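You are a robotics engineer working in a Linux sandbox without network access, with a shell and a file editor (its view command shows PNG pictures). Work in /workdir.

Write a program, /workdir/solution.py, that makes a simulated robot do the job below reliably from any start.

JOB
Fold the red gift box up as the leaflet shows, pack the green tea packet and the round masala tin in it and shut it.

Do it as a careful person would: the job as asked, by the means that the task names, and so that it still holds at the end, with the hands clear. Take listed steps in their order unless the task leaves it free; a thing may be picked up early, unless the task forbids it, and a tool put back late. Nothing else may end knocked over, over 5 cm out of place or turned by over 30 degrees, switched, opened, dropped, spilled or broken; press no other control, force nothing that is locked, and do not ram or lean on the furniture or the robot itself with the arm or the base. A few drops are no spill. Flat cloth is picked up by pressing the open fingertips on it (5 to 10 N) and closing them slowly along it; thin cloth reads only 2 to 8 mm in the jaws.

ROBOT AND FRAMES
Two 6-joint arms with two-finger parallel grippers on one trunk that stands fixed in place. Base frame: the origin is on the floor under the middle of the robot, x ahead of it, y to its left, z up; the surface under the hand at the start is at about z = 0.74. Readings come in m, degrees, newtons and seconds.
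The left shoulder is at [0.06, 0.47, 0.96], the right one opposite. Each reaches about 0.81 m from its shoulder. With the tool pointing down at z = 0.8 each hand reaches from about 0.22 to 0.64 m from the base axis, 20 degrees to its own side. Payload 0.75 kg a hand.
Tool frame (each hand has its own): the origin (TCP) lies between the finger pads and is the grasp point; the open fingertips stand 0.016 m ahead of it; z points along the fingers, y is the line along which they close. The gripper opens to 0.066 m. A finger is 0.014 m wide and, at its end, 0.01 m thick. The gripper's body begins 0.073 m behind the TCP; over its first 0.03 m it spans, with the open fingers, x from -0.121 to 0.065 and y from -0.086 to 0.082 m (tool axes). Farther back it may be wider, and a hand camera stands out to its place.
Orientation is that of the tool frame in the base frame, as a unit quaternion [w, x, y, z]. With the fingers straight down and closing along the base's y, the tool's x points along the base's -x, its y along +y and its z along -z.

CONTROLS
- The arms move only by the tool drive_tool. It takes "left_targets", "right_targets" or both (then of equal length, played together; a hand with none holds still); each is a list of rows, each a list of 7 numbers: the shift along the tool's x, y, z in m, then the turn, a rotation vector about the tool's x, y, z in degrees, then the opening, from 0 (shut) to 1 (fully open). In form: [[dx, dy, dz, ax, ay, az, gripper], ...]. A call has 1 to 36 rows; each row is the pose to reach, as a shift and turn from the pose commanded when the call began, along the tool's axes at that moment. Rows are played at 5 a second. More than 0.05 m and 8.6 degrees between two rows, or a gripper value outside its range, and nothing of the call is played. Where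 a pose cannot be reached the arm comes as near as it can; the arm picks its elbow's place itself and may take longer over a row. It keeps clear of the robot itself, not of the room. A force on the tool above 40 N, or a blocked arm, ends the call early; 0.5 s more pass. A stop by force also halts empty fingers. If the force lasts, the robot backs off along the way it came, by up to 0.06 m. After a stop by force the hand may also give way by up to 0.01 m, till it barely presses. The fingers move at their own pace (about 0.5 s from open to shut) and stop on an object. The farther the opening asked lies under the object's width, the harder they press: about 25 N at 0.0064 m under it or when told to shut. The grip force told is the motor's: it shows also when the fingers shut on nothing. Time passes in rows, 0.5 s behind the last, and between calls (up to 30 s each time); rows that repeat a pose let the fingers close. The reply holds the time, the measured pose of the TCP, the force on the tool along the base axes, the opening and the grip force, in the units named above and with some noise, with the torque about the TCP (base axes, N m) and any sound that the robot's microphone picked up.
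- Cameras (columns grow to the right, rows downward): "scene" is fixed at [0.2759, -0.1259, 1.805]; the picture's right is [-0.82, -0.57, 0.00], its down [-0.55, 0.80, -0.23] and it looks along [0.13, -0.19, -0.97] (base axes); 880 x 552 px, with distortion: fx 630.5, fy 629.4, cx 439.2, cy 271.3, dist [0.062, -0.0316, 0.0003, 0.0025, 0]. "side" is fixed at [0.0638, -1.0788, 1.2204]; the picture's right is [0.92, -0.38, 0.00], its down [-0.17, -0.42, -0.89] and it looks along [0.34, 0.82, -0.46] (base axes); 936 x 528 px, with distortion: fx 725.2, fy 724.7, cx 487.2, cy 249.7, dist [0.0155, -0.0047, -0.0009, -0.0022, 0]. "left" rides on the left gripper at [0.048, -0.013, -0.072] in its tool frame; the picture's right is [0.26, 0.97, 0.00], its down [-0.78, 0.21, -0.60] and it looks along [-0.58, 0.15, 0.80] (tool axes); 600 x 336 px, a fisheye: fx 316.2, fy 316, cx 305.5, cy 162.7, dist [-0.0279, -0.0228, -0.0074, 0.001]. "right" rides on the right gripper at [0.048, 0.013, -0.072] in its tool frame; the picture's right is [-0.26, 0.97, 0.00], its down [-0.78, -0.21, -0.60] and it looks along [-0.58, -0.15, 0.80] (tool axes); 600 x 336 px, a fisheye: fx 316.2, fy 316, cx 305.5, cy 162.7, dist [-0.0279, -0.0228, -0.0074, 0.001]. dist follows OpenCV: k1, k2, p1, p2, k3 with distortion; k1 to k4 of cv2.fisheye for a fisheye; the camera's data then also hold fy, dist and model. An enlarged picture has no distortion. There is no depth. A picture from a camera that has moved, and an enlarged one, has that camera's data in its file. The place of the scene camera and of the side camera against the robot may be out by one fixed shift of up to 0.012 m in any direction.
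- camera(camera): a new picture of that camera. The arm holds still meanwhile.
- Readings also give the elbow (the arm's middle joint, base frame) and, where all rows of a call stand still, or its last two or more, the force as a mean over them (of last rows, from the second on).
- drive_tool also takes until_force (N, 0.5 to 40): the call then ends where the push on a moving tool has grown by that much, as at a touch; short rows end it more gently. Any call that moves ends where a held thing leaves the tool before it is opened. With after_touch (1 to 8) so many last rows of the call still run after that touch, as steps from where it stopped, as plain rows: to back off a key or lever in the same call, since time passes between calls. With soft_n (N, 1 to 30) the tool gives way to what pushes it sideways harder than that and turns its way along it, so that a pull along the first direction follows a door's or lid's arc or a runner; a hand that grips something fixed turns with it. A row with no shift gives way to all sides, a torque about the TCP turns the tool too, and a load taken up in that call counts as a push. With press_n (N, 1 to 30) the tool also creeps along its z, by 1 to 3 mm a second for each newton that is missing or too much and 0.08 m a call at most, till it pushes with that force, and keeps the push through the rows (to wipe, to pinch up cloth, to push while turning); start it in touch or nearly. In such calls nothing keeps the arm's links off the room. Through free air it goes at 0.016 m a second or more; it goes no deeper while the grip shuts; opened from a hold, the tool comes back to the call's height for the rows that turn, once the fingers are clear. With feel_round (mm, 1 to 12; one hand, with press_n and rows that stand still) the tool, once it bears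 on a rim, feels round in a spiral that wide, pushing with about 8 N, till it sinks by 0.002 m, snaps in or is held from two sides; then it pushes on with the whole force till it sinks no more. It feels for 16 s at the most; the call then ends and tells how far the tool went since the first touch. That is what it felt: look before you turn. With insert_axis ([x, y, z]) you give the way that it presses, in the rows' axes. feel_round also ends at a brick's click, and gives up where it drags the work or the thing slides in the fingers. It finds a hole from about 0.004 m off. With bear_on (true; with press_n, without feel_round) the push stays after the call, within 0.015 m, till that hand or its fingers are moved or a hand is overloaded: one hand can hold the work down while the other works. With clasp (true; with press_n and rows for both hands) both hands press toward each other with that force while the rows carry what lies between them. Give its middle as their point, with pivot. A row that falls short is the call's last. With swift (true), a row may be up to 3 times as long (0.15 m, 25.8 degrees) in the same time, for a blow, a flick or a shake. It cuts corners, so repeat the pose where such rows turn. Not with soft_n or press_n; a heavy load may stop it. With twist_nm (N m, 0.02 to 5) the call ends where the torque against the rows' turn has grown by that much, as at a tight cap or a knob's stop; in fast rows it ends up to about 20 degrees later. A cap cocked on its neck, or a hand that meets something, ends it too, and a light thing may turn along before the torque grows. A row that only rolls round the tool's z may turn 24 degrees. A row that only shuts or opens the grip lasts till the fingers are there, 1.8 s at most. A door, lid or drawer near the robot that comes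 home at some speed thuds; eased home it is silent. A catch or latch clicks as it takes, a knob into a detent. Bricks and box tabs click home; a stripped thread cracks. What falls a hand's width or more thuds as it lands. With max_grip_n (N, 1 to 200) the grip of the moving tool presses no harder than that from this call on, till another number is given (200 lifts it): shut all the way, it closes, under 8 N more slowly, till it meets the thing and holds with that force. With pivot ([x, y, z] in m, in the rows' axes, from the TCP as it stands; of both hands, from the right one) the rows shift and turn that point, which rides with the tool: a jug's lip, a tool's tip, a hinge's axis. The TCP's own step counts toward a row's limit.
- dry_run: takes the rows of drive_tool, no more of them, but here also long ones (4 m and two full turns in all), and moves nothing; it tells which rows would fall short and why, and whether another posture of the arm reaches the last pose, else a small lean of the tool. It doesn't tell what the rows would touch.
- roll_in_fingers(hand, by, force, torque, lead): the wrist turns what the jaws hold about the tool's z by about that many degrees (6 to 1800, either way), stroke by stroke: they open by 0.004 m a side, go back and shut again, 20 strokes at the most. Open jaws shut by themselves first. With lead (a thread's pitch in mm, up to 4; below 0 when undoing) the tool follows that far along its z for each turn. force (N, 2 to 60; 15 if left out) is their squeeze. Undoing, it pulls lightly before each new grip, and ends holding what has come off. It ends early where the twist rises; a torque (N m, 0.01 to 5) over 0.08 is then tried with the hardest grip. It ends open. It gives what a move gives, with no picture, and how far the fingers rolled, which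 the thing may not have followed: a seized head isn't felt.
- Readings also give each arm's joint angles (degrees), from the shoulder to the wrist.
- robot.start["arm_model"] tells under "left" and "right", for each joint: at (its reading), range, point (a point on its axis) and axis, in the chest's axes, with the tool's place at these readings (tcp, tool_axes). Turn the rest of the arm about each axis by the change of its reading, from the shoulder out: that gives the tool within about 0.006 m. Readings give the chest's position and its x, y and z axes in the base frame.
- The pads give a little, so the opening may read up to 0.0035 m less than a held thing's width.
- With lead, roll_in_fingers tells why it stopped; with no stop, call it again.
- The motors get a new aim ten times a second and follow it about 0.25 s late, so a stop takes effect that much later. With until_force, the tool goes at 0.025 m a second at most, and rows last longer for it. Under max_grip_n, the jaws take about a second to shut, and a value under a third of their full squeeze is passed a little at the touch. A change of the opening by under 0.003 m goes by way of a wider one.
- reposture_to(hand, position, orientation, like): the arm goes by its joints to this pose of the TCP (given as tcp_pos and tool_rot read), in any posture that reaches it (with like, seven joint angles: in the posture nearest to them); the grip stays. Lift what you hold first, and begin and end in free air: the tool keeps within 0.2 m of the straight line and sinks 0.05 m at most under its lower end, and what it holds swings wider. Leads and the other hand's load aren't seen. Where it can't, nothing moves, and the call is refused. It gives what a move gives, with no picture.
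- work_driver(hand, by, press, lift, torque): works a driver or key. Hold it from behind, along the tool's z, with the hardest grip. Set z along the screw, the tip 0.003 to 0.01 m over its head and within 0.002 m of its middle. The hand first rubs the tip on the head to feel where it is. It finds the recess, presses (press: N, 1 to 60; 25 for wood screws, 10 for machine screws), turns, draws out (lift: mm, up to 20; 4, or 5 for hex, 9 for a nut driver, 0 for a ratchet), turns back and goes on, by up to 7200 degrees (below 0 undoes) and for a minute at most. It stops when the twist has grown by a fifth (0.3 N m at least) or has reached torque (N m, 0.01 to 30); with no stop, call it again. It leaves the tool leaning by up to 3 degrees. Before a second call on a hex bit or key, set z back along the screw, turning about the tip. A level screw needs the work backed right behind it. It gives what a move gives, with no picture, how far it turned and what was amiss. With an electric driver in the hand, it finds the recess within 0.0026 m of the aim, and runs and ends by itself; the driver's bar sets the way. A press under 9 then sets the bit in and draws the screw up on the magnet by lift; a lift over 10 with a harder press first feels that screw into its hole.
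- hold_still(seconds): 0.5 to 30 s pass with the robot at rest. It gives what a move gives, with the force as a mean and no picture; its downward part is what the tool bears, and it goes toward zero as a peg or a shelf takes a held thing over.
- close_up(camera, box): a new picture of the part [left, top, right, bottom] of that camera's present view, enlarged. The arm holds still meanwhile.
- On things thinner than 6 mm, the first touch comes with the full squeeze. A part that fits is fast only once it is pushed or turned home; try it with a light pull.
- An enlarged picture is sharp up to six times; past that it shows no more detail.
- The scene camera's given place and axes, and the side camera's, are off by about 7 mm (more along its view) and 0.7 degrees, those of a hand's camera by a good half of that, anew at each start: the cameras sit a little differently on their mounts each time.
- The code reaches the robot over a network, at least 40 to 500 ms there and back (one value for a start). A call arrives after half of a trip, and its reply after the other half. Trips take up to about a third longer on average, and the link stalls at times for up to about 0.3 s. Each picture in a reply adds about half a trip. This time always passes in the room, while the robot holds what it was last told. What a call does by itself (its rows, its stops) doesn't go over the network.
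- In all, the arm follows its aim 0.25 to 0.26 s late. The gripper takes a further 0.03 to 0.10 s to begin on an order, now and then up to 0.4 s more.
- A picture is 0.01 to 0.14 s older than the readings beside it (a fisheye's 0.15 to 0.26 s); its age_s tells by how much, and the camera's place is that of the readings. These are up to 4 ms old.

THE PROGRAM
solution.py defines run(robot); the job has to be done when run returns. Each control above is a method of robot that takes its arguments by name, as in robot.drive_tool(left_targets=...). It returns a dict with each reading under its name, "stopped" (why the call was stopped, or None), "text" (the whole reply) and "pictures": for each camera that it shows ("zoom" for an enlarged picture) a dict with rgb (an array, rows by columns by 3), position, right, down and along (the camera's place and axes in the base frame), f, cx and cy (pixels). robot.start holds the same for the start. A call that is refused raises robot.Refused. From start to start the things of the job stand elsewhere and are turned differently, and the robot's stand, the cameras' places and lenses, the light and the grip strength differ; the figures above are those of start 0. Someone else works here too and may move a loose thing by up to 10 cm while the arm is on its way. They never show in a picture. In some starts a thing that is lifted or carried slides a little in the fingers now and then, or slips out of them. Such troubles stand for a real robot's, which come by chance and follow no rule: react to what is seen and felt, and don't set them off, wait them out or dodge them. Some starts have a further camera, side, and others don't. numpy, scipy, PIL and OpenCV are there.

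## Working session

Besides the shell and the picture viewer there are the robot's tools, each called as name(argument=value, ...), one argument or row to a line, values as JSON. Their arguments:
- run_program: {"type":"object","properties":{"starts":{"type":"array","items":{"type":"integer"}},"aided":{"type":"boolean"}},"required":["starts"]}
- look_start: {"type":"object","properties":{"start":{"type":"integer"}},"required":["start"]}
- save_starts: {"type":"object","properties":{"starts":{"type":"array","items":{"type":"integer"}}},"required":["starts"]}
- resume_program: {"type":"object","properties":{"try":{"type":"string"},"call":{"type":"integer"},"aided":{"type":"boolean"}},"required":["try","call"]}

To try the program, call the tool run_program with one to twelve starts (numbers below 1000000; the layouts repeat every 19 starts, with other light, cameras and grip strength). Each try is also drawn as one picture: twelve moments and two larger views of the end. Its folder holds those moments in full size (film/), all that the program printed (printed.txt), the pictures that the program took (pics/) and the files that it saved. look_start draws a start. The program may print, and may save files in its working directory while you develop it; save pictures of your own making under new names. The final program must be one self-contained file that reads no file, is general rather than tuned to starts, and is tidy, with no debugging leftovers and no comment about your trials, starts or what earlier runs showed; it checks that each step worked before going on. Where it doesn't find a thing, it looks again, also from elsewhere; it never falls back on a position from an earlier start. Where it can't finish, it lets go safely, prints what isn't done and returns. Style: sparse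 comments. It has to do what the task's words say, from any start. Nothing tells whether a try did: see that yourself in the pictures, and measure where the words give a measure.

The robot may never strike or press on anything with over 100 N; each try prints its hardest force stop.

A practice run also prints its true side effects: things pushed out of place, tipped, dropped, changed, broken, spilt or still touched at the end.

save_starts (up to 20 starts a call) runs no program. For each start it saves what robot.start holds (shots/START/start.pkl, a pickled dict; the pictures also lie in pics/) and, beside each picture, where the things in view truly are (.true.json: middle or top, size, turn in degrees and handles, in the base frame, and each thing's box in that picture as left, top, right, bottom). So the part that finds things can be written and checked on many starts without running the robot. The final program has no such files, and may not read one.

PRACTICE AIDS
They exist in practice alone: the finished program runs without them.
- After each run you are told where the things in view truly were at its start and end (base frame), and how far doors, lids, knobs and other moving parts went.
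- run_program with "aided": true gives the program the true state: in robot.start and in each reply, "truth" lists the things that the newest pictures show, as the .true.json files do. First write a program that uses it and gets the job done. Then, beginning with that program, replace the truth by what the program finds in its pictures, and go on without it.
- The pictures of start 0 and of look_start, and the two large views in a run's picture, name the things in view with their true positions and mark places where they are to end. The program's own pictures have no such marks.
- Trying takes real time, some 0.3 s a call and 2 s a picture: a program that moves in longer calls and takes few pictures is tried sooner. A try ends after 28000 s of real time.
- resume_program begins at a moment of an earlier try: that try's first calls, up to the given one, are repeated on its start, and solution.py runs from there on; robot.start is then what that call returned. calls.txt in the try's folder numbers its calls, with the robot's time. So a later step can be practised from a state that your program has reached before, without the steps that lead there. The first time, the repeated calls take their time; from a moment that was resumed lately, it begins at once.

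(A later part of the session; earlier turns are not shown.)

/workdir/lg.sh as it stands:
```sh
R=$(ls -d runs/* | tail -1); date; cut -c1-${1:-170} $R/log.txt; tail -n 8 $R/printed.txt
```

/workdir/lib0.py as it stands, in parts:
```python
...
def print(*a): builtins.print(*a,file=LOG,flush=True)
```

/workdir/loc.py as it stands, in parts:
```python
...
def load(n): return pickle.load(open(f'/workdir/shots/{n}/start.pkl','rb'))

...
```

```bash
cd /workdir; for f in e39 e36 e32 e34 e33; do echo "#### $f"; cat $f.py 2>/dev/null || cat src/$f.py; done
```

```text
#### e39
def run(robot):
    d=Dev(robot,('right',)); b=d.b; a=d.r; s=-1
    repin(d,N=16)
    d.look('0',(0,0,40),.3)
    def I(x,z,lean,g,N=0):
        w=V(-s*sind(lean),0,-cosd(lean)); return (V(s*(x+g/2*cosd(lean)),-12,z-g/2*sind(lean)),aimed(w,Y),g,N)
    O=lambda x,z,lean,ox=88.5: I(x,z,lean,(ox-x)/cosd(lean))
    go(d,[I(100,100,10,30),I(112,100,28,66)],step=.012); d.sh('rest')
    go(d,[I(110,80,28,66),I(102,68,28,66),I(82,69,28,66),I(62,67,28,66),O(62,66,28,102),O(58,65,28,93),O(52,63,28)],step=.006); d.sh('28')
    for w in (O(48,50,14),O(50,35,0),O(53,22,0,88),O(58,14,0,88),O(64,11,0,87),O(68,11,0,87)):
        go(d,[w],step=.006); d.sh(str(w[0].round()))
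    R=aimed(-Z,Y)
    Q=lambda z,g,N=0: (V(s*(83.6-max(g-7,0)/2),-12,z),R,g,N)
    go(d,[Q(11,14),Q(11,10),Q(11,7)]+[Q(11,0)]*5,limit=22); d.sh('shut')
    for N in (5,10,15,20,25,30):
        if 'click' in b.heard: break
        go(d,[Q(11,0,N)]*2,step=.002); d.sh('down %d'%N)
    go(d,[Q(11,0,0)]+[(V(s*83.6,-12,12),R,g,0) for g in (12,24,24)]+[(V(s*83.6,-12,80),R,24,0)],limit=200); d.look('end',(0,0,40),.3)
#### e36
def run(robot):
    d=Dev(robot,('right',)); b=d.b; a=d.r; s=-1
    d.look('0',(0,0,40),.3)
    e0=17
    P=lambda o,bend,g=0,**k: rollpose(s,o,bend,g,h=12,**k)
    p,R,g,_=P(0,e0); p[2]=3
    def T(x,z,lean,N=0):
        w=V(-s*sind(lean),0,-cosd(lean)); return (V(s*x,-12,z),aimed(w,Y),0,N*w)
    C=lambda x,z,lean=35: T(x+10*cosd(lean),z-10*sind(lean),lean)
    travel(d,(p+V(s*10,0,40),R,g,0),high=.8); go(d,[(p+V(s*10,0,8),R,g,0)]); b.settle('right'); go(d,[(p+V(s*8,0,0),R,g,0),(p,R,g,0)],step=.003); d.look('at edge',(0,0,40),.3)
    go(d,[(p+V(-3*s,0,0),R,g,0),P(5,30),P(10,34),P(20,38),P(32,40),P(48,42)],step=.006); d.sh('48 42')
    go(d,[P(62,42),P(75,42)],step=.008); d.sh('75 42')
    b.take(robot.hold_still(seconds=2))
    go(d,[P(60,38),P(40,34),C(175,70,15),C(165,30),C(150,18)],step=.015); d.sh('rest'); d.look('',(0,0,40),.3)
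    for w in (C(132,20),C(128,25),C(121,35),C(111,43),C(99,48),C(87,50),C(86,58),C(85,66),C(82,71),C(79,69),T(86.5,62.5,35,6),T(84.5,61.5,20,10),T(83,60,0,14),T(83,60,0,14),T(82,63,0),T(72,66,0),T(58,69,0)):
        go(d,[w],step=.006); d.sh(str(w[0].round()))
    F=lambda x,z,bx=None,N=0: (V(s*(x+(50 if bx is None else bx-x)/2),-12,z),R,50 if bx is None else bx-x,N)
    for w in ((56,69,100),(50,58,98),(48,45,94),(52,35,89),(60,26,88),(72,22,87)):
        go(d,[F(*w)],step=.006); d.sh(str(w))
    Q=lambda z,g,N=0: (V(s*(83.6-max(g-7,0)/2),-12,z),R,g,N)
    go(d,[Q(22,12),Q(22,7)]+[Q(22,0)]*5,limit=15); d.sh('shut')
    for N in (5,10,15,20,25,30):
        if 'click' in b.reply['text']: break
        go(d,[Q(21,0,N)]*2,step=.002); d.sh('down %d'%N)
    go(d,[Q(22,0,0)]+[(V(s*83.6,-12,22),R,g,0) for g in (12,24,24)]+[(V(s*83.6,-12,80),R,24,0)],limit=200); d.look('end',(0,0,40),.3)
#### e32
def run(robot):
    d=Dev(robot,('right',)); b=d.b; a=d.r
    repin(d)
    d.look('0',(0,0,40),.3)
    R=aimed(-Z,Y); P=lambda z,g,N=0: (V(84-max(g-7,0)/2,-12,z),R,g,N)
    note(((a.pose()[0]-d.c)@d.B)*1000)
    go(d,[P(34,11)]*2,limit=200); d.sh('up')
    for lim in (5,12):
        go(d,[P(33,10),P(32,7)]+[P(32,0)]*5,limit=lim); d.sh('shut %d'%lim)
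        for z in (27,22,17):
            go(d,[P(z,0,2*lim)]*3,step=.002); d.sh('down %d'%z)
            if 'click' in b.reply['text']: note(b.reply['text'][-300:])
        b.take(robot.hold_still(seconds=2)); d.sh('held')
        go(d,[P(20,9,0),P(20,12),P(20,12),P(20,12)],limit=200); d.sh('open 12')
        go(d,[P(34,12)]*2,limit=200); d.sh('up')
    d.look('1',(60,0,40),.2)
#### e34
def run(robot):
    d=Dev(robot,('right','left')); b=d.b; a=d.r; s=-1
    d.look('0',(0,0,40),.3)
    n='left inner wall'
    for k in range(3):
        p1(d,V(s*148.7,0,2),s*X,Y,56.6,d.ang(n)+d.ang('left wall top'),44 if d.ang(n)<4 else 70,N=24 if d.ang(n)<4 else 14,high=.9 if k==0 else .7,hold=2,most=42)
        d.look('p1',(-150,0,10),.2)
        if d.ang(n)+d.ang('left wall top')>14: break
    P=lambda eps,zc,r=42,back=0: earpose(s,1,eps,zc,-15,54,84,r=r,back=back)
    travel(d,P(-18,20,back=45),flip=True,high=1.0)
    rimpin(d,1,N=18,g=60)
    b.settle('right',tol=.002); go(d,[P(-18,16)],step=.02); d.sh('behind')
    go(d,[P(e,z,r) for e,z,r in ((0,17,40),(20,17,40),(38,18,40),(55,18,40),(72,19,40),(90,19,40),(115,18,41),(137,16,43),(144,15,44))],step=.008); d.sh(146)
    b.take(robot.hold_still(seconds=5)); d.sh('held'); d.look('',(0,0,40),.3)
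    go(d,[P(e,z) for e,z in ((120,14),(100,12),(85,11),(60,11))],step=.008)
    go(d,[P(60,11,back=70)],step=.015); d.sh('free'); d.upd()
    F=lambda eps,g,phi=85,**k: pinchear(s,-1,eps,phi,g,e0=38,**k)
    travel(d,F(-4,30,86,up=40)); b.settle('right',tol=.002); go(d,[F(-4,30,86)],step=.015)
    go(d,[F(-4,g,86) for g in (15,0,0,0)]); d.sh('shut')
    go(d,[F(x,0) for x in list(range(10,150,15))+[152]]); d.sh(152)
    b.take(robot.hold_still(seconds=5))
    go(d,[F(130,0),F(110,0),F(95,0,86),F(88,0,88),F(88,0,88)])
    go(d,[F(88,g,88) for g in (8,16,24,24)]+[F(88,24,88,up=40)]); d.sh('free'); d.look('ears',(0,0,40),.3)
    e0=d.ang(n)+d.ang('left wall top')
    P=lambda o,bend,g=50,**k: rollpose(s,o,bend,g,h=7,**k)
    p,R,g,_=P(0,e0); p[2]=max(3,p[2])
    travel(d,(p+V(s*10,0,40),R,g,0),high=.8); go(d,[(p+V(s*10,0,8),R,g,0)]); b.settle('right'); go(d,[(p+V(s*8,0,0),R,g,0),(p,R,g,0)],step=.003); d.look('at edge',(0,0,40),.3)
    go(d,[(p+V(-3*s,0,0),R,g,0),(p+V(-5*s,0,4),R,g,0),P(10,30),P(20,33),P(32,36),P(48,39)],step=.004); d.sh('48 39')
    if d.b.reply and abs(a.force[2])>20: return
    for o,be,bx in ((62,42,None),(73,48,None),(79,60,None),(82,75,None),(84,88,None),(86,98,None),(86,110,None),(87,122,None),(88,135,95),(89,150,90),(90,165,88)):
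        ok=go(d,[P(o,be,bx=bx)],step=.004)
        if be in (60,98,135,165): d.sh('%d %d'%(o,be))
        if a.force[2]>25: break
    Q=lambda z,g,N=0: (V(s*(83.6-max(g-7,0)/2),-12,z),R,g,N)
    go(d,[Q(30,12),Q(32,7)]+[Q(32,0)]*5,limit=12); d.sh('shut')
    for N in (5,10,15,20,25,30):
        go(d,[Q(30,0,N)]*2,step=.002); d.sh('down %d'%N)
        if 'click' in b.reply['text']: break
    go(d,[Q(31,0,0)]+[(V(s*83.6,-12,31),R,g,0) for g in (12,24,24)]+[(V(s*83.6,-12,80),R,24,0)],limit=200); d.look('end',(0,0,40),.3)
#### e33
def run(robot):
    d=Dev(robot,('right',)); b=d.b; a=d.r; s=-1
    d.look('0',(0,0,40),.3)
    R=aimed(-Z,Y); go(d,[(V(83.6,-12,28),R,16,0)]+[(V(83.6,-12,28),R,g,0) for g in (8,0,0,0,0)],limit=15); d.sh('shut')
    d.l.sync(); unpin(d); p,L=d.l.goal(); b.move(left=[(p+V(0,.12,.08),L)])
    slide(d,(.385,-.15),-278,(V(83.6,-12,28),R,0,0),lift=3); d.sh('turned')
    go(d,[(V(83.6,-12,28),R,g,0) for g in (0,12,24,24)]+[(V(83.6,-12,80),R,24,0)],limit=200); d.look('1',(0,0,60),.3,cam='scene')
    P=lambda eps,zc,r=42,back=0: earpose(s,1,eps,zc,-15,54,84,r=r,back=back)
    travel(d,P(-18,20,back=45),flip=True,high=1.0)
    rimpin(d,1)
    b.settle('right',tol=.002); go(d,[P(-18,16)],step=.02); d.sh('behind')
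    go(d,[P(e,z,r) for e,z,r in ((0,17,40),(20,17,40),(38,18,40),(55,18,40),(72,19,40),(90,19,40),(115,18,41),(137,16,43),(146,15,44))],step=.008); d.sh(146)
    b.take(robot.hold_still(seconds=5)); d.sh('held'); d.look('',(0,0,40),.3)
    go(d,[P(e,z) for e,z in ((120,14),(100,12),(85,11),(60,11))],step=.008)
    go(d,[P(60,11,back=70)],step=.015); d.sh('free')
    F=lambda eps,g,phi=85,**k: pinchear(s,-1,eps,phi,g,e0=38,**k)
    travel(d,F(-4,30,86,up=40)); d.sh('over'); b.settle('right',tol=.002); go(d,[F(-4,30,86)],step=.015); d.sh('around')
    go(d,[F(-4,g,86) for g in (15,0,0,0)]); d.sh('shut')
    for e in (50,100,148): go(d,[F(x,0) for x in (e-32,e-16,e)]); d.sh(e)
    b.take(robot.hold_still(seconds=5)); d.sh('held')
    go(d,[F(130,0),F(110,0),F(95,0,86),F(88,0,88),F(88,0,88)]); d.sh('88')
    go(d,[F(88,g,88) for g in (8,16,24,24)]+[F(88,24,88,up=40)]); d.sh('free'); d.look('ears',(0,0,40),.3)
    n='left inner wall'
    for k in range(3):
        p1(d,V(s*148.7,0,2),s*X,Y,56.6,d.ang(n)+d.ang('left wall top'),32 if d.ang(n)<4 else 50,N=24 if d.ang(n)<4 else 14,high=.7,hold=4,most=24)
        if d.ang(n)>7: break
    P=lambda o,bend,g=50,**k: rollpose(s,o,bend,g,h=7,**k)
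    p,R,g,_=P(0,9); p[2]=3
    travel(d,(p+V(s*10,0,40),R,g,0),high=.8); go(d,[(p+V(s*10,0,8),R,g,0)]); b.settle('right'); go(d,[(p+V(s*8,0,0),R,g,0),(p,R,g,0)],step=.003); d.look('at edge',(0,0,40),.3)
    go(d,[(p+V(-3*s,0,0),R,g,0),(p+V(-5*s,0,4),R,g,0),P(10,28),P(20,33),P(32,36),P(48,39)],step=.004); d.sh('48 39')
    for o,be,bx in ((62,42,None),(73,48,None),(79,60,None),(82,75,None),(84,88,None),(86,98,None),(86,110,None),(87,122,None),(88,135,95),(89,150,90),(90,165,88)):
        ok=go(d,[P(o,be,bx=bx)],step=.004); d.sh('%d %d'%(o,be))
        if a.force[2]>25: break
    Q=lambda z,g,N=0: (V(s*(83.6-max(g-7,0)/2),-12,z),R,g,N)
    go(d,[Q(30,12),Q(32,7)]+[Q(32,0)]*5,limit=12); d.sh('shut')
    for N in (5,10,15,20,25,30):
        go(d,[Q(30,0,N)]*2,step=.002); d.sh('down %d'%N)
        if 'click' in b.reply['text']: break
    go(d,[Q(31,0,0)]+[(V(s*83.6,-12,31),R,g,0) for g in (12,24,24)]+[(V(s*83.6,-12,80),R,24,0)],limit=200); d.look('end',(0,0,40),.3)
```

```bash
cd /workdir && sh lg.sh 220; R=$(ls -d runs/* | tail -1); echo $R; ls $R $R/pics | tail -30; tail -5 $R/calls.txt; for f in e14 e15 e25 e26; do echo "#### $f"; cat $f.py; done
```

```text
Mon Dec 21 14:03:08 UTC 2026
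0 lbe=84 lfe=88 liw=46 low=50 lwt=57 rbe=89 rfe=90 riw=82 row=90 rwt=97 box [0.397, -0.14, 0.747] yaw 87.0 tilt 0
rest t 570.8 e [ 1.4 -2.   1.1] F [0.9 0.1 2.4] w 65.8 0N fw=87 lfe=88 liw=46 low=49 lwt=56 rbe=90 rfe=90 riw=82 row=90 rwt=97 box [0.398, -0.139, 0.748] yaw 87.0 tilt 0
28 t 576.1 e [-0.1 -1.7  0.1] F [-4.9 -3.1  1.2] w 40.8 0N lbe=89 lfe=89 liw=46 low=83 lwt=56 rbe=90 rfe=90 riw=82 row=90 rwt=97 box [0.399, -0.139, 0.747] yaw 88.0 tilt 0
[-68. -12.  45.] t 577.4 e [-0.1 -0.3 -0. ] F [-4.8 -3.5  1.6] w 41.3 1N fw=87 lbe=89 lfe=89 liw=52 low=84 lwt=65 rbe=90 rfe=90 riw=82 row=90 rwt=97 box [0.399, -0.138, 0.747] yaw 88.0 tilt 0
[-69. -12.  35.] t 578.8 e [ 0.6  0.4 -0.4] F [-4.8 -4.7  2.1] w 38.1 0N fw=87 lbe=89 lfe=89 liw=66 low=87 lwt=70 rbe=90 rfe=90 riw=82 row=90 rwt=97 box [0.399, -0.138, 0.747] yaw 88.0 tilt 0
[-70. -12.  22.] t 580.1 e [0.7 0.7 0.7] F [-0.6  2.4  2.2] w 34.6 0N fw=87 lbe=89 lfe=89 liw=68 low=88 lwt=80 rbe=90 rfe=90 riw=82 row=90 rwt=97 box [0.399, -0.138, 0.747] yaw 88.0 tilt 0
[-73. -12.  14.] t 581.3 e [0.3 1.4 0.3] F [1.1 1.3 2.9] w 29.9 0N fw=87 lbe=89 lfe=89 liw=71 low=89 lwt=86 rbe=90 rfe=90 riw=82 row=90 rwt=97 box [0.4, -0.138, 0.748] yaw 88.0 tilt 0
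[-76. -12.  11.] t 582.2 e [0.8 0.9 0.3] F [1.3 1.5 2.9] w 22.5 0N fw=87 lbe=89 lfe=89 liw=74 low=89 lwt=90 rbe=90 rfe=90 riw=82 row=90 rwt=97 box [0.4, -0.138, 0.748] yaw 88.0 tilt 0
[-78. -12.  11.] t 583.1 e [0.8 2.2 0.3] F [ 4.5  4.8 -4.6] w 18.8 0N fw=87 lbe=89 lfe=89 liw=76 low=89 lwt=91 rbe=90 rfe=90 riw=82 row=90 rwt=97 box [0.4, -0.138, 0.748] yaw 88.0 tilt 0
shut t 585.5 e [0.4 2.7 0.7] F [ 6.4  7.1 -0.9] w 6.1 20N fw=87 lbe=90 lfe=90 liw=106 low=90 lwt=74 rbe=89 rfe=90 riw=82 row=90 rwt=97 box [0.4, -0.138, 0.747] yaw 88.0 tilt 0
down 5 t 586.6 e [-0.6  2.5  0.2] F [5.9 8.4 0.6] w 6.1 19N fw=87 lbe=90 lfe=90 liw=106 low=90 lwt=74 rbe=89 rfe=90 riw=82 row=90 rwt=97 box [0.399, -0.138, 0.747] yaw 88.0 tilt 0
down 10 t 587.7 e [-1.1  2.3 -0.1] F [7.6 7.8 0.3] w 6.1 20N fw=87 lbe=90 lfe=90 liw=106 low=90 lwt=74 rbe=89 rfe=90 riw=82 row=90 rwt=97 box [0.399, -0.138, 0.747] yaw 88.0 tilt 0
down 15 t 588.8 e [-1.1  2.2 -0. ] F [5.4 6.3 4. ] w 6.1 20N fw=87 lbe=90 lfe=90 liw=106 low=90 lwt=74 rbe=89 rfe=90 riw=82 row=90 rwt=97 box [0.399, -0.138, 0.747] yaw 88.0 tilt 0
down 20 t 589.9 e [-1.1  2.3 -0. ] F [5.6 6.4 9.2] w 6.1 20N fw=87 lbe=90 lfe=90 liw=106 low=90 lwt=74 rbe=89 rfe=90 riw=82 row=90 rwt=97 box [0.399, -0.138, 0.747] yaw 88.0 tilt 0
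down 25 t 590.9 e [-1.1  2.2 -0. ] F [ 5.5  5.4 12.5] w 6.1 19N fw=87 lbe=90 lfe=90 liw=106 low=90 lwt=74 rbe=89 rfe=90 riw=82 row=90 rwt=97 box [0.399, -0.138, 0.747] yaw 88.0 tilt 0
down 30 t 592.0 e [-1.   2.2 -0. ] F [ 0.8  3.9 14.3] w 6.1 20N fw=87 lbe=90 lfe=90 liw=105 low=90 lwt=75 rbe=89 rfe=90 riw=82 row=90 rwt=97 box [0.399, -0.138, 0.747] yaw 88.0 tilt 0
end lbe=90 lfe=90 liw=101 low=90 lwt=78 rbe=90 rfe=90 riw=82 row=90 rwt=97 box [0.399, -0.137, 0.747] yaw 88.0 tilt 0
runs/051_start16
runs/051_start16:
calls.txt
film
film.png
log.txt
pics
printed.txt
solution.py

runs/051_start16/pics:
399_zoom.json
399_zoom.png
402_side.json
402_side.png
403_zoom.json
403_zoom.png
421_zoom.json
421_zoom.png
355 589.9 s drive_tool
356 590.9 s drive_tool
357 592.0 s drive_tool
358 594.1 s drive_tool
359 594.3 s close_up
#### e14
def run(robot):
    d=Dev(robot); b=d.b; a=d.r; n='front wall'
    d.look('0')
    for phi1 in (48,78):
        p1(d,V(40,-56,2),-Y,X,57.5,d.ang(n),phi1,N=24 if d.ang(n)<4 else 14)
    e0=d.ang(n); d.look('up',(40,-60,20),.15)
    def ent(g,back):
        p,R,_,_=front(40,57.5,e0,g,lam=62); return (p+(20-back)*R[:,2]+(g/2-6)*np.cross(X,R[:,2]),R,g,0)
    travel(d,ent(44,60),high=.84); go(d,[ent(44,0)],step=.012); d.sh('entry')
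    p0=ent(44,0)[0]; p1_,R,_,_=front(40,38,62,0)
    go(d,[(p0+(p1_-p0)*t,R,44*(1-t),1) for t in (.15,.3,.5,.7,.85,1,1,1)]); d.sh('shut')
    go(d,[front(40,38,90,0,1)],turn=5); d.sh('90')
    slide(d,(.335,-.15),-105,front(40,38,90,0)); d.sh('slid')
    go(d,[front(40,38,f,0,2) for f in range(90,137,5)]+[front(40,38,136,0,2)]*2); d.sh('136')
    b.take(robot.hold_still(seconds=5))
    go(d,[front(40,38,f,0,1) for f in range(130,84,-5)]+[front(40,38,84,g,0) for g in (10,25,40,40)]+[front(40,80,84,40,0)]); d.sh('free'); d.look('end')
#### e15
def run(robot):
    d=Dev(robot); b=d.b; a=d.r; n='front wall'
    e0=d.ang(n)
    def ent(g,back,off):
        p,R,_,_=front(40,46,e0,g,lam=62); return (p+(11-back)*R[:,2]+off*np.cross(X,R[:,2]),R,g,0)
    travel(d,ent(36,45,6),high=.84); go(d,[ent(36,0,6)],step=.012); d.sh('entry')
    go(d,[ent(24,0,0),ent(12,0,0),ent(0,0,0),ent(0,0,0),ent(0,0,0)]); d.sh('shut')
    go(d,[front(40,35,62,0,2)],step=.004); d.sh('62')
    go(d,[front(40,35,f,0,1) for f in (70,80,90)],turn=5); d.sh('90')
    slide(d,(.335,-.15),-105,front(40,35,90,0)); d.sh('slid')
    go(d,[front(40,35,f,0,2) for f in range(90,137,5)]+[front(40,35,136,0,2)]*2); d.sh('136')
    b.take(robot.hold_still(seconds=5))
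    go(d,[front(40,35,f,0,1) for f in range(130,84,-5)]+[front(40,35,84,g,0) for g in (10,25,40,40)]+[front(40,80,84,40,0)]); d.sh('free'); d.look('end')
#### e25
def run(robot):
    d=Dev(robot,('right',)); b=d.b; a=d.r
    d.look('0',(0,-20,20),.3)
    F=lambda f,g=0,N=3,lam=None,r=35: front(40,r,f,g,N,lam=lam,off=max(g/2-1,0))
    for top in (143,147,151):
        g=2+22*sind(top-139)+1.5
        go(d,[F(f,0,2) for f in range(int(d.ang('front wall')),137,5)]+[F(137,g)]+[F(top,g,4,139)]*3,step=.003); d.sh(top)
        b.take(robot.hold_still(seconds=5)); d.sh('held')
        go(d,[F(137,g,1)]+[F(f,0,1) for f in range(132,84,-5)]); d.sh('back')
        go(d,[front(40,35,86,g,0) for g in (10,25,30,30,30)]); d.sh('free'); d.look('rest',(0,-20,20),.3)
        go(d,[front(40,35,86,g,0) for g in (15,0,0,0)]); d.upd()
#### e26
def run(robot):
    d=Dev(robot,('right',)); b=d.b; a=d.r; n='right back ear'
    go(d,[front(40,35,86,g,0) for g in (10,25,40,40)]+[front(40,80,86,40,0)]); d.look('0',(0,0,60),.3,cam='scene')
    for phi1 in (30,70,70):
        p1(d,V(83.3,79,2),X,-Y,52,d.ang(n),phi1,N=24 if d.ang(n)<4 else 14,high=.88)
        if d.ang(n)>26: break
    d.look('ear',(100,80,20),.15); e0=d.ang(n)
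    H=V(83.3,56,1); gam=30
    def hold(phi,eps,g,back=0,N=0):
        t=V(0,cosd(phi),sind(phi)); m=V(0,-sind(phi),cosd(phi)); e=cosd(eps)*X+sind(eps)*m
        z=-(cosd(gam)*e+sind(gam)*t)
        return (H+33*t+29*e-back*z,aimed(z,-t),g,N)
    def ent(g,back,off):
        R=hold(0,56,0)[1]; return (H+39*Y+40*V(cosd(e0),0,sind(e0))+(10-back)*R[:,2]+off*V(-sind(56),0,cosd(56)),R,g,0)
    travel(d,ent(28,40,5),flip=True,high=.9); b.settle('right',tol=.0015); go(d,[ent(28,0,5)],step=.012); d.sh('entry')
    go(d,[ent(20,0,2),ent(12,0,1),ent(0,0,1),ent(0,0,2),ent(0,0,3)]); d.sh('shut')
    go(d,[hold(0,56,0,N=2),hold(0,56,0,N=2)],step=.004); d.sh('56')
    go(d,[hold(0,56,6),hold(0,56,6),hold(0,56,0),hold(0,56,0),hold(0,56,0)]); d.sh('56')
    for ph,ep in ((15,52),(30,45),(60,25),(80,5),(95,-5),(115,-12),(134,-20),(142,-26),(146,-28)):
        go(d,[hold(ph,ep,0,N=1 if ph<140 else 4)],turn=5); d.sh('%d %d'%(ph,ep))
    d.look('',(50,50,60),.3)
    b.take(robot.hold_still(seconds=6)); d.sh('held')
    go(d,[hold(134,-20,0),hold(115,-12,0),hold(95,-5,0),hold(86,0,0),hold(86,0,20),hold(86,0,36),hold(86,0,36,back=50)]); d.sh('free'); d.look('end',(50,50,60),.3)
    b.repose('left',d.l.aim); pin(d,(-115,0,2),X); d.look('pinned',(0,0,60),.3)
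```

```bash
cd /workdir && ls start0/pics; cat loc.py vis.py; cat shots/16/pics/*side.true.json | head -c 6000
```

```text
000_left.json
000_left.png
000_right.json
000_right.png
000_scene.json
000_scene.png
000_side.json
000_side.png
import pickle,sys
exec(open('/workdir/src/a_motion.py').read())
exec(open('/workdir/src/b_shapes.py').read())
np.set_printoptions(precision=3,suppress=True,linewidth=200)
def load(n): return pickle.load(open(f'/workdir/shots/{n}/start.pkl','rb'))

def feas(a,P,R,C,yaw,flip=False):
    """P (n,3) mm->m box frame, R (n,3,3); C (m,3), yaw (m) deg -> room deg (m), q"""
    B=about(2,np.radians(yaw)); p=C[:,None]+np.einsum('mij,nj->mni',B,P); M=B[:,None]@R[None]
    q,room=a.ik(p,M,flip); jump=np.abs(np.diff(q,axis=1)).max((1,2))
    return np.degrees(np.minimum(np.minimum(room.min(1),0.9-jump),np.abs(q[...,4]).min(1)-0.15)),q

PARTS=['tip','tip','fing','fing','rail','cam','bulk','wrist']
def clear(p,R,g,ang,skip=()):
    B=gripper(g); out=[]
    for n,(S,t) in unfold(ang).items():
        d=gap_to(B,(DOTS[n]@S.T+t-p)@R).min(1)-1
        if n in skip: d[:2]=99
        out.append((d.min(),PARTS[d.argmin()],n))
    z=(corners(B)@R.T+p)[16:,2]; out.append((z.min(),PARTS[2+z.argmin()//8],'board'))
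    return sorted(out,key=lambda o:o[0])
def fmt(o,k=3): return ' '.join('%s/%s %.0f'%(b,str(c).replace("'",""),a) for a,b,c in o[:k])
import numpy as np, cv2
from scipy.spatial.transform import Rotation as Rot
from scipy.ndimage import map_coordinates
HALF=[(0,-103.5),(5,-105),(8.7,-108.5),(10,-113.5),(83.3,-113.5),(83.3,-112),(111,-110.5),(135.2,-96),(135.2,-62),(132,-58),(100,-58),None,(100,-56),(143.9,-56),(143.9,-53.5),(205.3,-50.5),(205.3,-42),None,(205.3,-20),(205.3,20),None,(205.3,42),
 (205.3,50.5),(143.9,53.5),(143.9,56),(100,56),None,(100,58),(132,58),(135.2,62),(135.2,96),(111,110.5),(86,112),None,(86,117),(95,121.5),(102,127),(116.7,143.5),(127.5,162),(127.5,200.5),(79,219),None,(73.5,226),(73.5,255),(72,263),(67.5,270),(60,274.3),(52,275.5),(0,275.5)]
def outline(step=3,half=None):
    half=half or HALF; P=[];N=[]
    for a,b in zip(half,half[1:]):
        if a is None or b is None: continue
        a=np.array(a,float); b=np.array(b,float); L=np.linalg.norm(b-a)
        if L<4 or (56<=abs(a[1])<=58 and a[1]==b[1] and max(a[0],b[0])>99 and min(a[0],b[0])<=100): continue
        n=max(1,int(L/step))
        for t in (np.arange(n)+.5)/n: P.append(a+(b-a)*t); N.append([(b-a)[1]/L,-(b-a)[0]/L])
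    P=np.array(P);N=np.array(N); P=np.r_[P,P*[-1,1]]; N=np.r_[N,N*[-1,1]]
    return np.c_[P,np.zeros(len(P))]/1000,np.c_[N,np.zeros(len(P))]
def cam_pose(c): return np.array(c['position'],float),Rot.from_matrix(np.c_[c['right'],c['down'],c['along']]).as_matrix()
def project(c,Q):
    x,y,z=Q[...,0],Q[...,1],Q[...,2]; m=c.get('model'); d=c.get('dist')
    if m=='fisheye':
        r=np.hypot(x,y)+1e-12; t=np.minimum(np.arctan2(r,z),1.25); t2=t*t
        k=t*(1+t2*(d[0]+t2*(d[1]+t2*(d[2]+t2*d[3]))))/r*np.where(t<1.25,1,9); a,b=x*k,y*k
    else:
        z=np.maximum(z,1e-3); a,b=x/z,y/z
        if d is not None:
            r=np.minimum(a*a+b*b,1.2); k=1+r*(d[0]+r*(d[1]+r*d[4])); a,b=a*k+2*d[2]*a*b+d[3]*(r+2*a*a),b*k+d[2]*(r+2*b*b)+2*d[3]*a*b
    return np.stack([c['cx']+c['f']*a,c['cy']+c.get('fy',c['f'])*b],-1)
def redness(rgb):
    f=cv2.GaussianBlur(rgb.astype(np.float32),(0,0),0.7)
    return (f[...,0]-f[...,1])/(f[...,0]+15),f
def fit_flat(c,P,N,pose=None,ranges=(45,30,20,12,7,4,3,3),dbg=None):
    """P,N: outline in base frame. returns camera pose"""
    p,R=pose or cam_pose(c); red,f=redness(c['rgb']); H,W=red.shape
    val=f.max(-1); rg=f[...,0]-f[...,1]
    isred=((red>0.36)&(np.abs(f[...,1]-f[...,2])<0.14*f[...,0])&(val>45)).astype(np.float32)
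    grey=((red<0.2)&(val>0.3*np.percentile(val,90))).astype(np.float32)
    for rng in ranges:
        def uv(d): return project(c,(P-p-d[:3])@(Rot.from_rotvec(d[3:]).as_matrix()@R))
        u=uv(np.zeros(6)); n=project(c,(P+N*0.001-p)@R)-u; t=project(c,(P+np.cross([0,0,1],N)*0.001-p)@R)-u
        m=np.c_[t[:,1],-t[:,0]]; m/=np.linalg.norm(m,axis=1)[:,None]+1e-9; sc=(m*n).sum(1); m*=np.sign(sc)[:,None]; sc=np.abs(sc)
        s=np.arange(-rng,rng+.1,.5); G=u[:,None]+m[:,None]*s[None,:,None]
        S=lambda im,o: map_coordinates(im,[G[...,1]+m[:,1:]*o,G[...,0]+m[:,:1]*o],order=1,cval=0)
        out=(2+3*sc)[:,None]
        sc_=(S(rg,-.8)-S(rg,.8))*S(isred,-2.5)*S(isred,-4)*S(grey,out)*S(grey,out+2)
        sc_=sc_*np.exp(-.5*(s/(rng*.8))**2)
        k=sc_.argmax(1); ok=(sc_.max(1)>6)&(k>0)&(k<len(s)-1); e=s[k]
        J=np.stack([((uv(np.eye(6)[i]*1e-4)-u)*m).sum(1)/1e-4 for i in range(6)],1)
        d=np.zeros(6); pr=np.diag([1/0.02**2]*3+[1/0.15**2]*3)
        for it in range(8):
            r=e-J@d; w=ok/(1+(r/max(rng*.25,.6))**2)**2*(4/max(rng,4))**2
            A=J.T@(J*w[:,None])+pr; d=np.linalg.solve(A,J.T@(w*e))
        p=p+d[:3]; R=Rot.from_rotvec(d[3:]).as_matrix()@R
    r=e-J@d; good=ok&(np.abs(r)<1.5)
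    if dbg is not None:
        im=cv2.resize(c['rgb'][...,::-1],None,fx=2,fy=2)
        for q,g in zip(project(c,(P-p)@R),good):
            if abs(q).max()<2000: cv2.circle(im,tuple((q*2+.5).astype(int)),1,(0,255,0) if g else (255,0,0),-1)
        dbg.append(im)
    return p,R,dict(n=good.sum(),rms=np.sqrt(np.mean(r[good]**2)) if good.any() else 9,cov=np.linalg.inv(A),res=np.where(good,r/sc,np.nan))
{"time_s": 0.0, "things": [{"name": "red gift box", "centre": [0.384, -0.132, 0.747], "size": [0.171, 0.112, 0.002], "yaw": -90.0, "tilt": 0, "foot_top_z": [0.746, 0.748], "box": [402, 362, 562, 448]}, {"name": "green tea packet", "centre": [0.448, 0.246, 0.754], "size": [0.085, 0.052, 0.017], "yaw": 20.0, "tilt": 0, "foot_top_z": [0.746, 0.763], "box": [404, 275, 469, 303]}, {"name": "red gift box inside", "top": [0.388, -0.132, 0.748], "size": [0.132, 0.086], "yaw": -90.0}, {"name": "round masala tin", "centre": [0.346, 0.259, 0.754], "size": [0.056, 0.056, 0.017], "yaw": 31.0, "tilt": 0, "foot_top_z": [0.746, 0.763], "box": [348, 282, 387, 303]}, {"name": "red gift box front wall", "centre": [0.299, -0.132, 0.747], "moves": "turns", "axis": [0.0, 1.0, 0.0], "pivot": [0.328, -0.132, 0.747], "now": 0.0, "shut_open": [90.0, 0.0], "box": [349, 376, 445, 459]}, {"name": "red gift box right front ear", "centre": [0.301, -0.24, 0.747], "handles": [[0.305, -0.259, 0.747]], "moves": "turns", "axis": [-1.0, 0.0, 0.0], "pivot": [0.299, -0.215, 0.747], "now": -0.0, "shut_open": [90.0, 0.0], "box": [381, 446, 458, 486]}, {"name": "red gift box left front ear", "centre": [0.301, -0.024, 0.747], "handles": [[0.304, -0.005, 0.747]], "moves": "turns", "axis": [1.0, 0.0, 0.0], "pivot": [0.298, -0.049, 0.747], "now": -0.0, "shut_open": [90.0, 0.0], "box": [348, 360, 400, 383]}, {"name": "red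 gift box left inner wall", "centre": [0.384, 0.045, 0.747], "handles": [[0.384, 0.066, 0.747]], "moves": "turns", "axis": [1.0, 0.0, 0.0], "pivot": [0.384, 0.017, 0.747], "now": -0.0, "shut_open": [90.0, 0.0], "box": [385, 330, 479, 354]}, {"name": "red gift box right outer wall", "centre": [0.384, -0.247, 0.747], "moves": "turns", "axis": [-1.0, 0.0, 0.0], "pivot": [0.384, -0.218, 0.747], "now": 0.0, "shut_open": [90.0, 0.0], "box": [445, 428, 592, 482]}, {"name": "red gift box left outer wall", "centre": [0.384, -0.017, 0.747], "moves": "turns", "axis": [1.0, 0.0, 0.0], "pivot": [0.384, -0.046, 0.747], "now": 0.0, "shut_open": [90.0, 0.0], "box": [390, 345, 498, 376]}, {"name": "grey work board", "centre": [0.457, -0.132, 0.743], "size": [0.84, 0.42, 0.006], "yaw": -90.0, "tilt": 0, "foot_top_z": [0.74, 0.746], "box": [297, 275, 984, 530]}, {"name": "red gift box back wall", "centre": [0.469, -0.132, 0.747], "moves": "turns", "axis": [0.0, -1.0, 0.0], "pivot": [0.44, -0.132, 0.747], "now": -0.0, "shut_open": [90.0, 0.0], "box": [499, 357, 617, 429]}, {"name": "red gift box left wall top", "centre": [0.384, 0.014, 0.747], "moves": "turns", "axis": [1.0, 0.0, 0.0], "pivot": [0.384, 0.012, 0.747], "now": -0.0, "shut_open": [90.0, 0.0], "box": [392, 344, 480, 356]}, {"name": "red gift box right wall top", "centre": [0.384, -0.278, 0.747], "moves": "turns", "axis": [-1.0, 0.0, 0.0], "pivot": [0.384, -0.276, 0.747], "now": -0.0, "shut_open": [90.0, 0.0], "box": [468, 458, 590, 484]}, {"name": "red gift box right back ear", "centre": [0.467, -0.24, 0.747], "handles": [[0.464, -0.259, 0.747]], "moves": "turns", "axis": [-1.0, 0.0, 0.0], "pivot": [0.47, -0.215, 0.747], "now": 0.0, "shut_open": [90.0, 0.0], "box": [563, 418, 627, 454]}, {"name": "red gift box left back ear", "centre":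 [0.467, -0.024, 0.747], "handles": [[0.463, -0.005, 0.747]], "moves": "turns", "axis": [1.0, 0.0, 0.0], "pivot": [0.469, -0.049, 0.747], "now": 0.0, "shut_open": [90.0, 0.0], "box": [487, 343, 543, 363]}]}
```

View /workdir/runs/051_start16/pics/421_zoom.png

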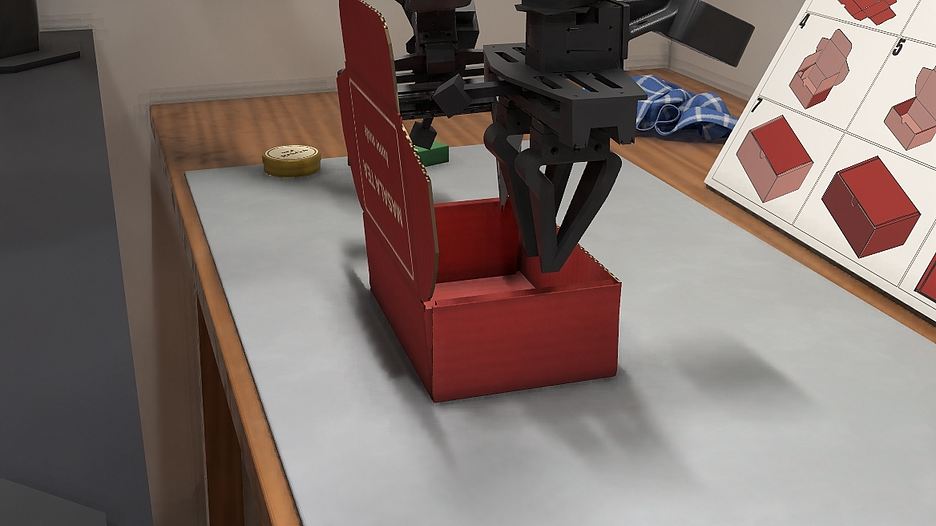

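```bash
cd /workdir && ls v | head -50; python3 - <<'E'
import json
for t in json.load(open('shots/16/pics/000_scene.true.json'))['things']:
    if 'shut_open' in t: print(t['name'],t['shut_open'],t.get('handles'))
    else: print(t)
E
```

```text
a.png
b.png
m.png
{'name': 'red gift box', 'centre': [0.384, -0.132, 0.747], 'size': [0.171, 0.112, 0.002], 'yaw': -90.0, 'tilt': 0, 'foot_top_z': [0.746, 0.748], 'box': [490, 270, 605, 357]}
{'name': 'green tea packet', 'centre': [0.448, 0.246, 0.754], 'size': [0.085, 0.052, 0.017], 'yaw': 20.0, 'tilt': 0, 'foot_top_z': [0.746, 0.763], 'box': [301, 208, 340, 265]}
{'name': 'red gift box inside', 'top': [0.388, -0.132, 0.748], 'size': [0.132, 0.086], 'yaw': -90.0}
{'name': 'round masala tin', 'centre': [0.346, 0.259, 0.754], 'size': [0.056, 0.056, 0.017], 'yaw': 31.0, 'tilt': 0, 'foot_top_z': [0.746, 0.763], 'box': [278, 278, 316, 315]}
red gift box front wall [90.0, 0.0] None
red gift box right front ear [90.0, 0.0] [[0.305, -0.259, 0.747]]
red gift box left front ear [90.0, 0.0] [[0.304, -0.005, 0.747]]
red gift box left inner wall [90.0, 0.0] [[0.384, 0.066, 0.747]]
red gift box right outer wall [90.0, 0.0] None
red gift box left outer wall [90.0, 0.0] None
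{'name': 'grey work board', 'centre': [0.457, -0.132, 0.743], 'size': [0.84, 0.42, 0.006], 'yaw': -90.0, 'tilt': 0, 'foot_top_z': [0.74, 0.746], 'box': [266, 116, 831, 445]}
red gift box back wall [90.0, 0.0] None
red gift box left wall top [90.0, 0.0] None
red gift box right wall top [90.0, 0.0] None
red gift box right back ear [90.0, 0.0] [[0.464, -0.259, 0.747]]
red gift box left back ear [90.0, 0.0] [[0.463, -0.005, 0.747]]
```

```bash
cd /workdir && python3 - <<'E'
import json,glob,collections
c=collections.Counter()
for f in glob.glob('shots/*/pics/*.true.json'):
    for t in json.load(open(f))['things']: c[t['name']]+=1
print(c)
E
cat runs/051_start16/printed.txt; ls runs/051_start16/film; ls pics | head
```

```text
Counter({'red gift box': 76, 'green tea packet': 76, 'red gift box inside': 76, 'round masala tin': 76, 'red gift box left outer wall': 76, 'grey work board': 76, 'red gift box back wall': 76, 'red gift box right outer wall': 72, 'red gift box front wall': 68, 'red gift box right front ear': 68, 'red gift box right wall top': 64, 'red gift box right back ear': 60, 'red gift box left wall top': 56, 'red gift box left front ear': 56, 'red gift box left back ear': 56, 'red gift box left inner wall': 52, 'red gift box right inner wall': 40, 'red gift box lid': 36, 'red gift box left lid wing': 24, 'red gift box right lid wing': 24, 'red gift box tuck flap': 8})
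00_551s.png
01_551s.png
02_551s.png
03_580s.png
04_580s.png
05_580s.png
06_580s.png
07_580s.png
08_580s.png
09_595s.png
10_595s.png
11_595s.png
```

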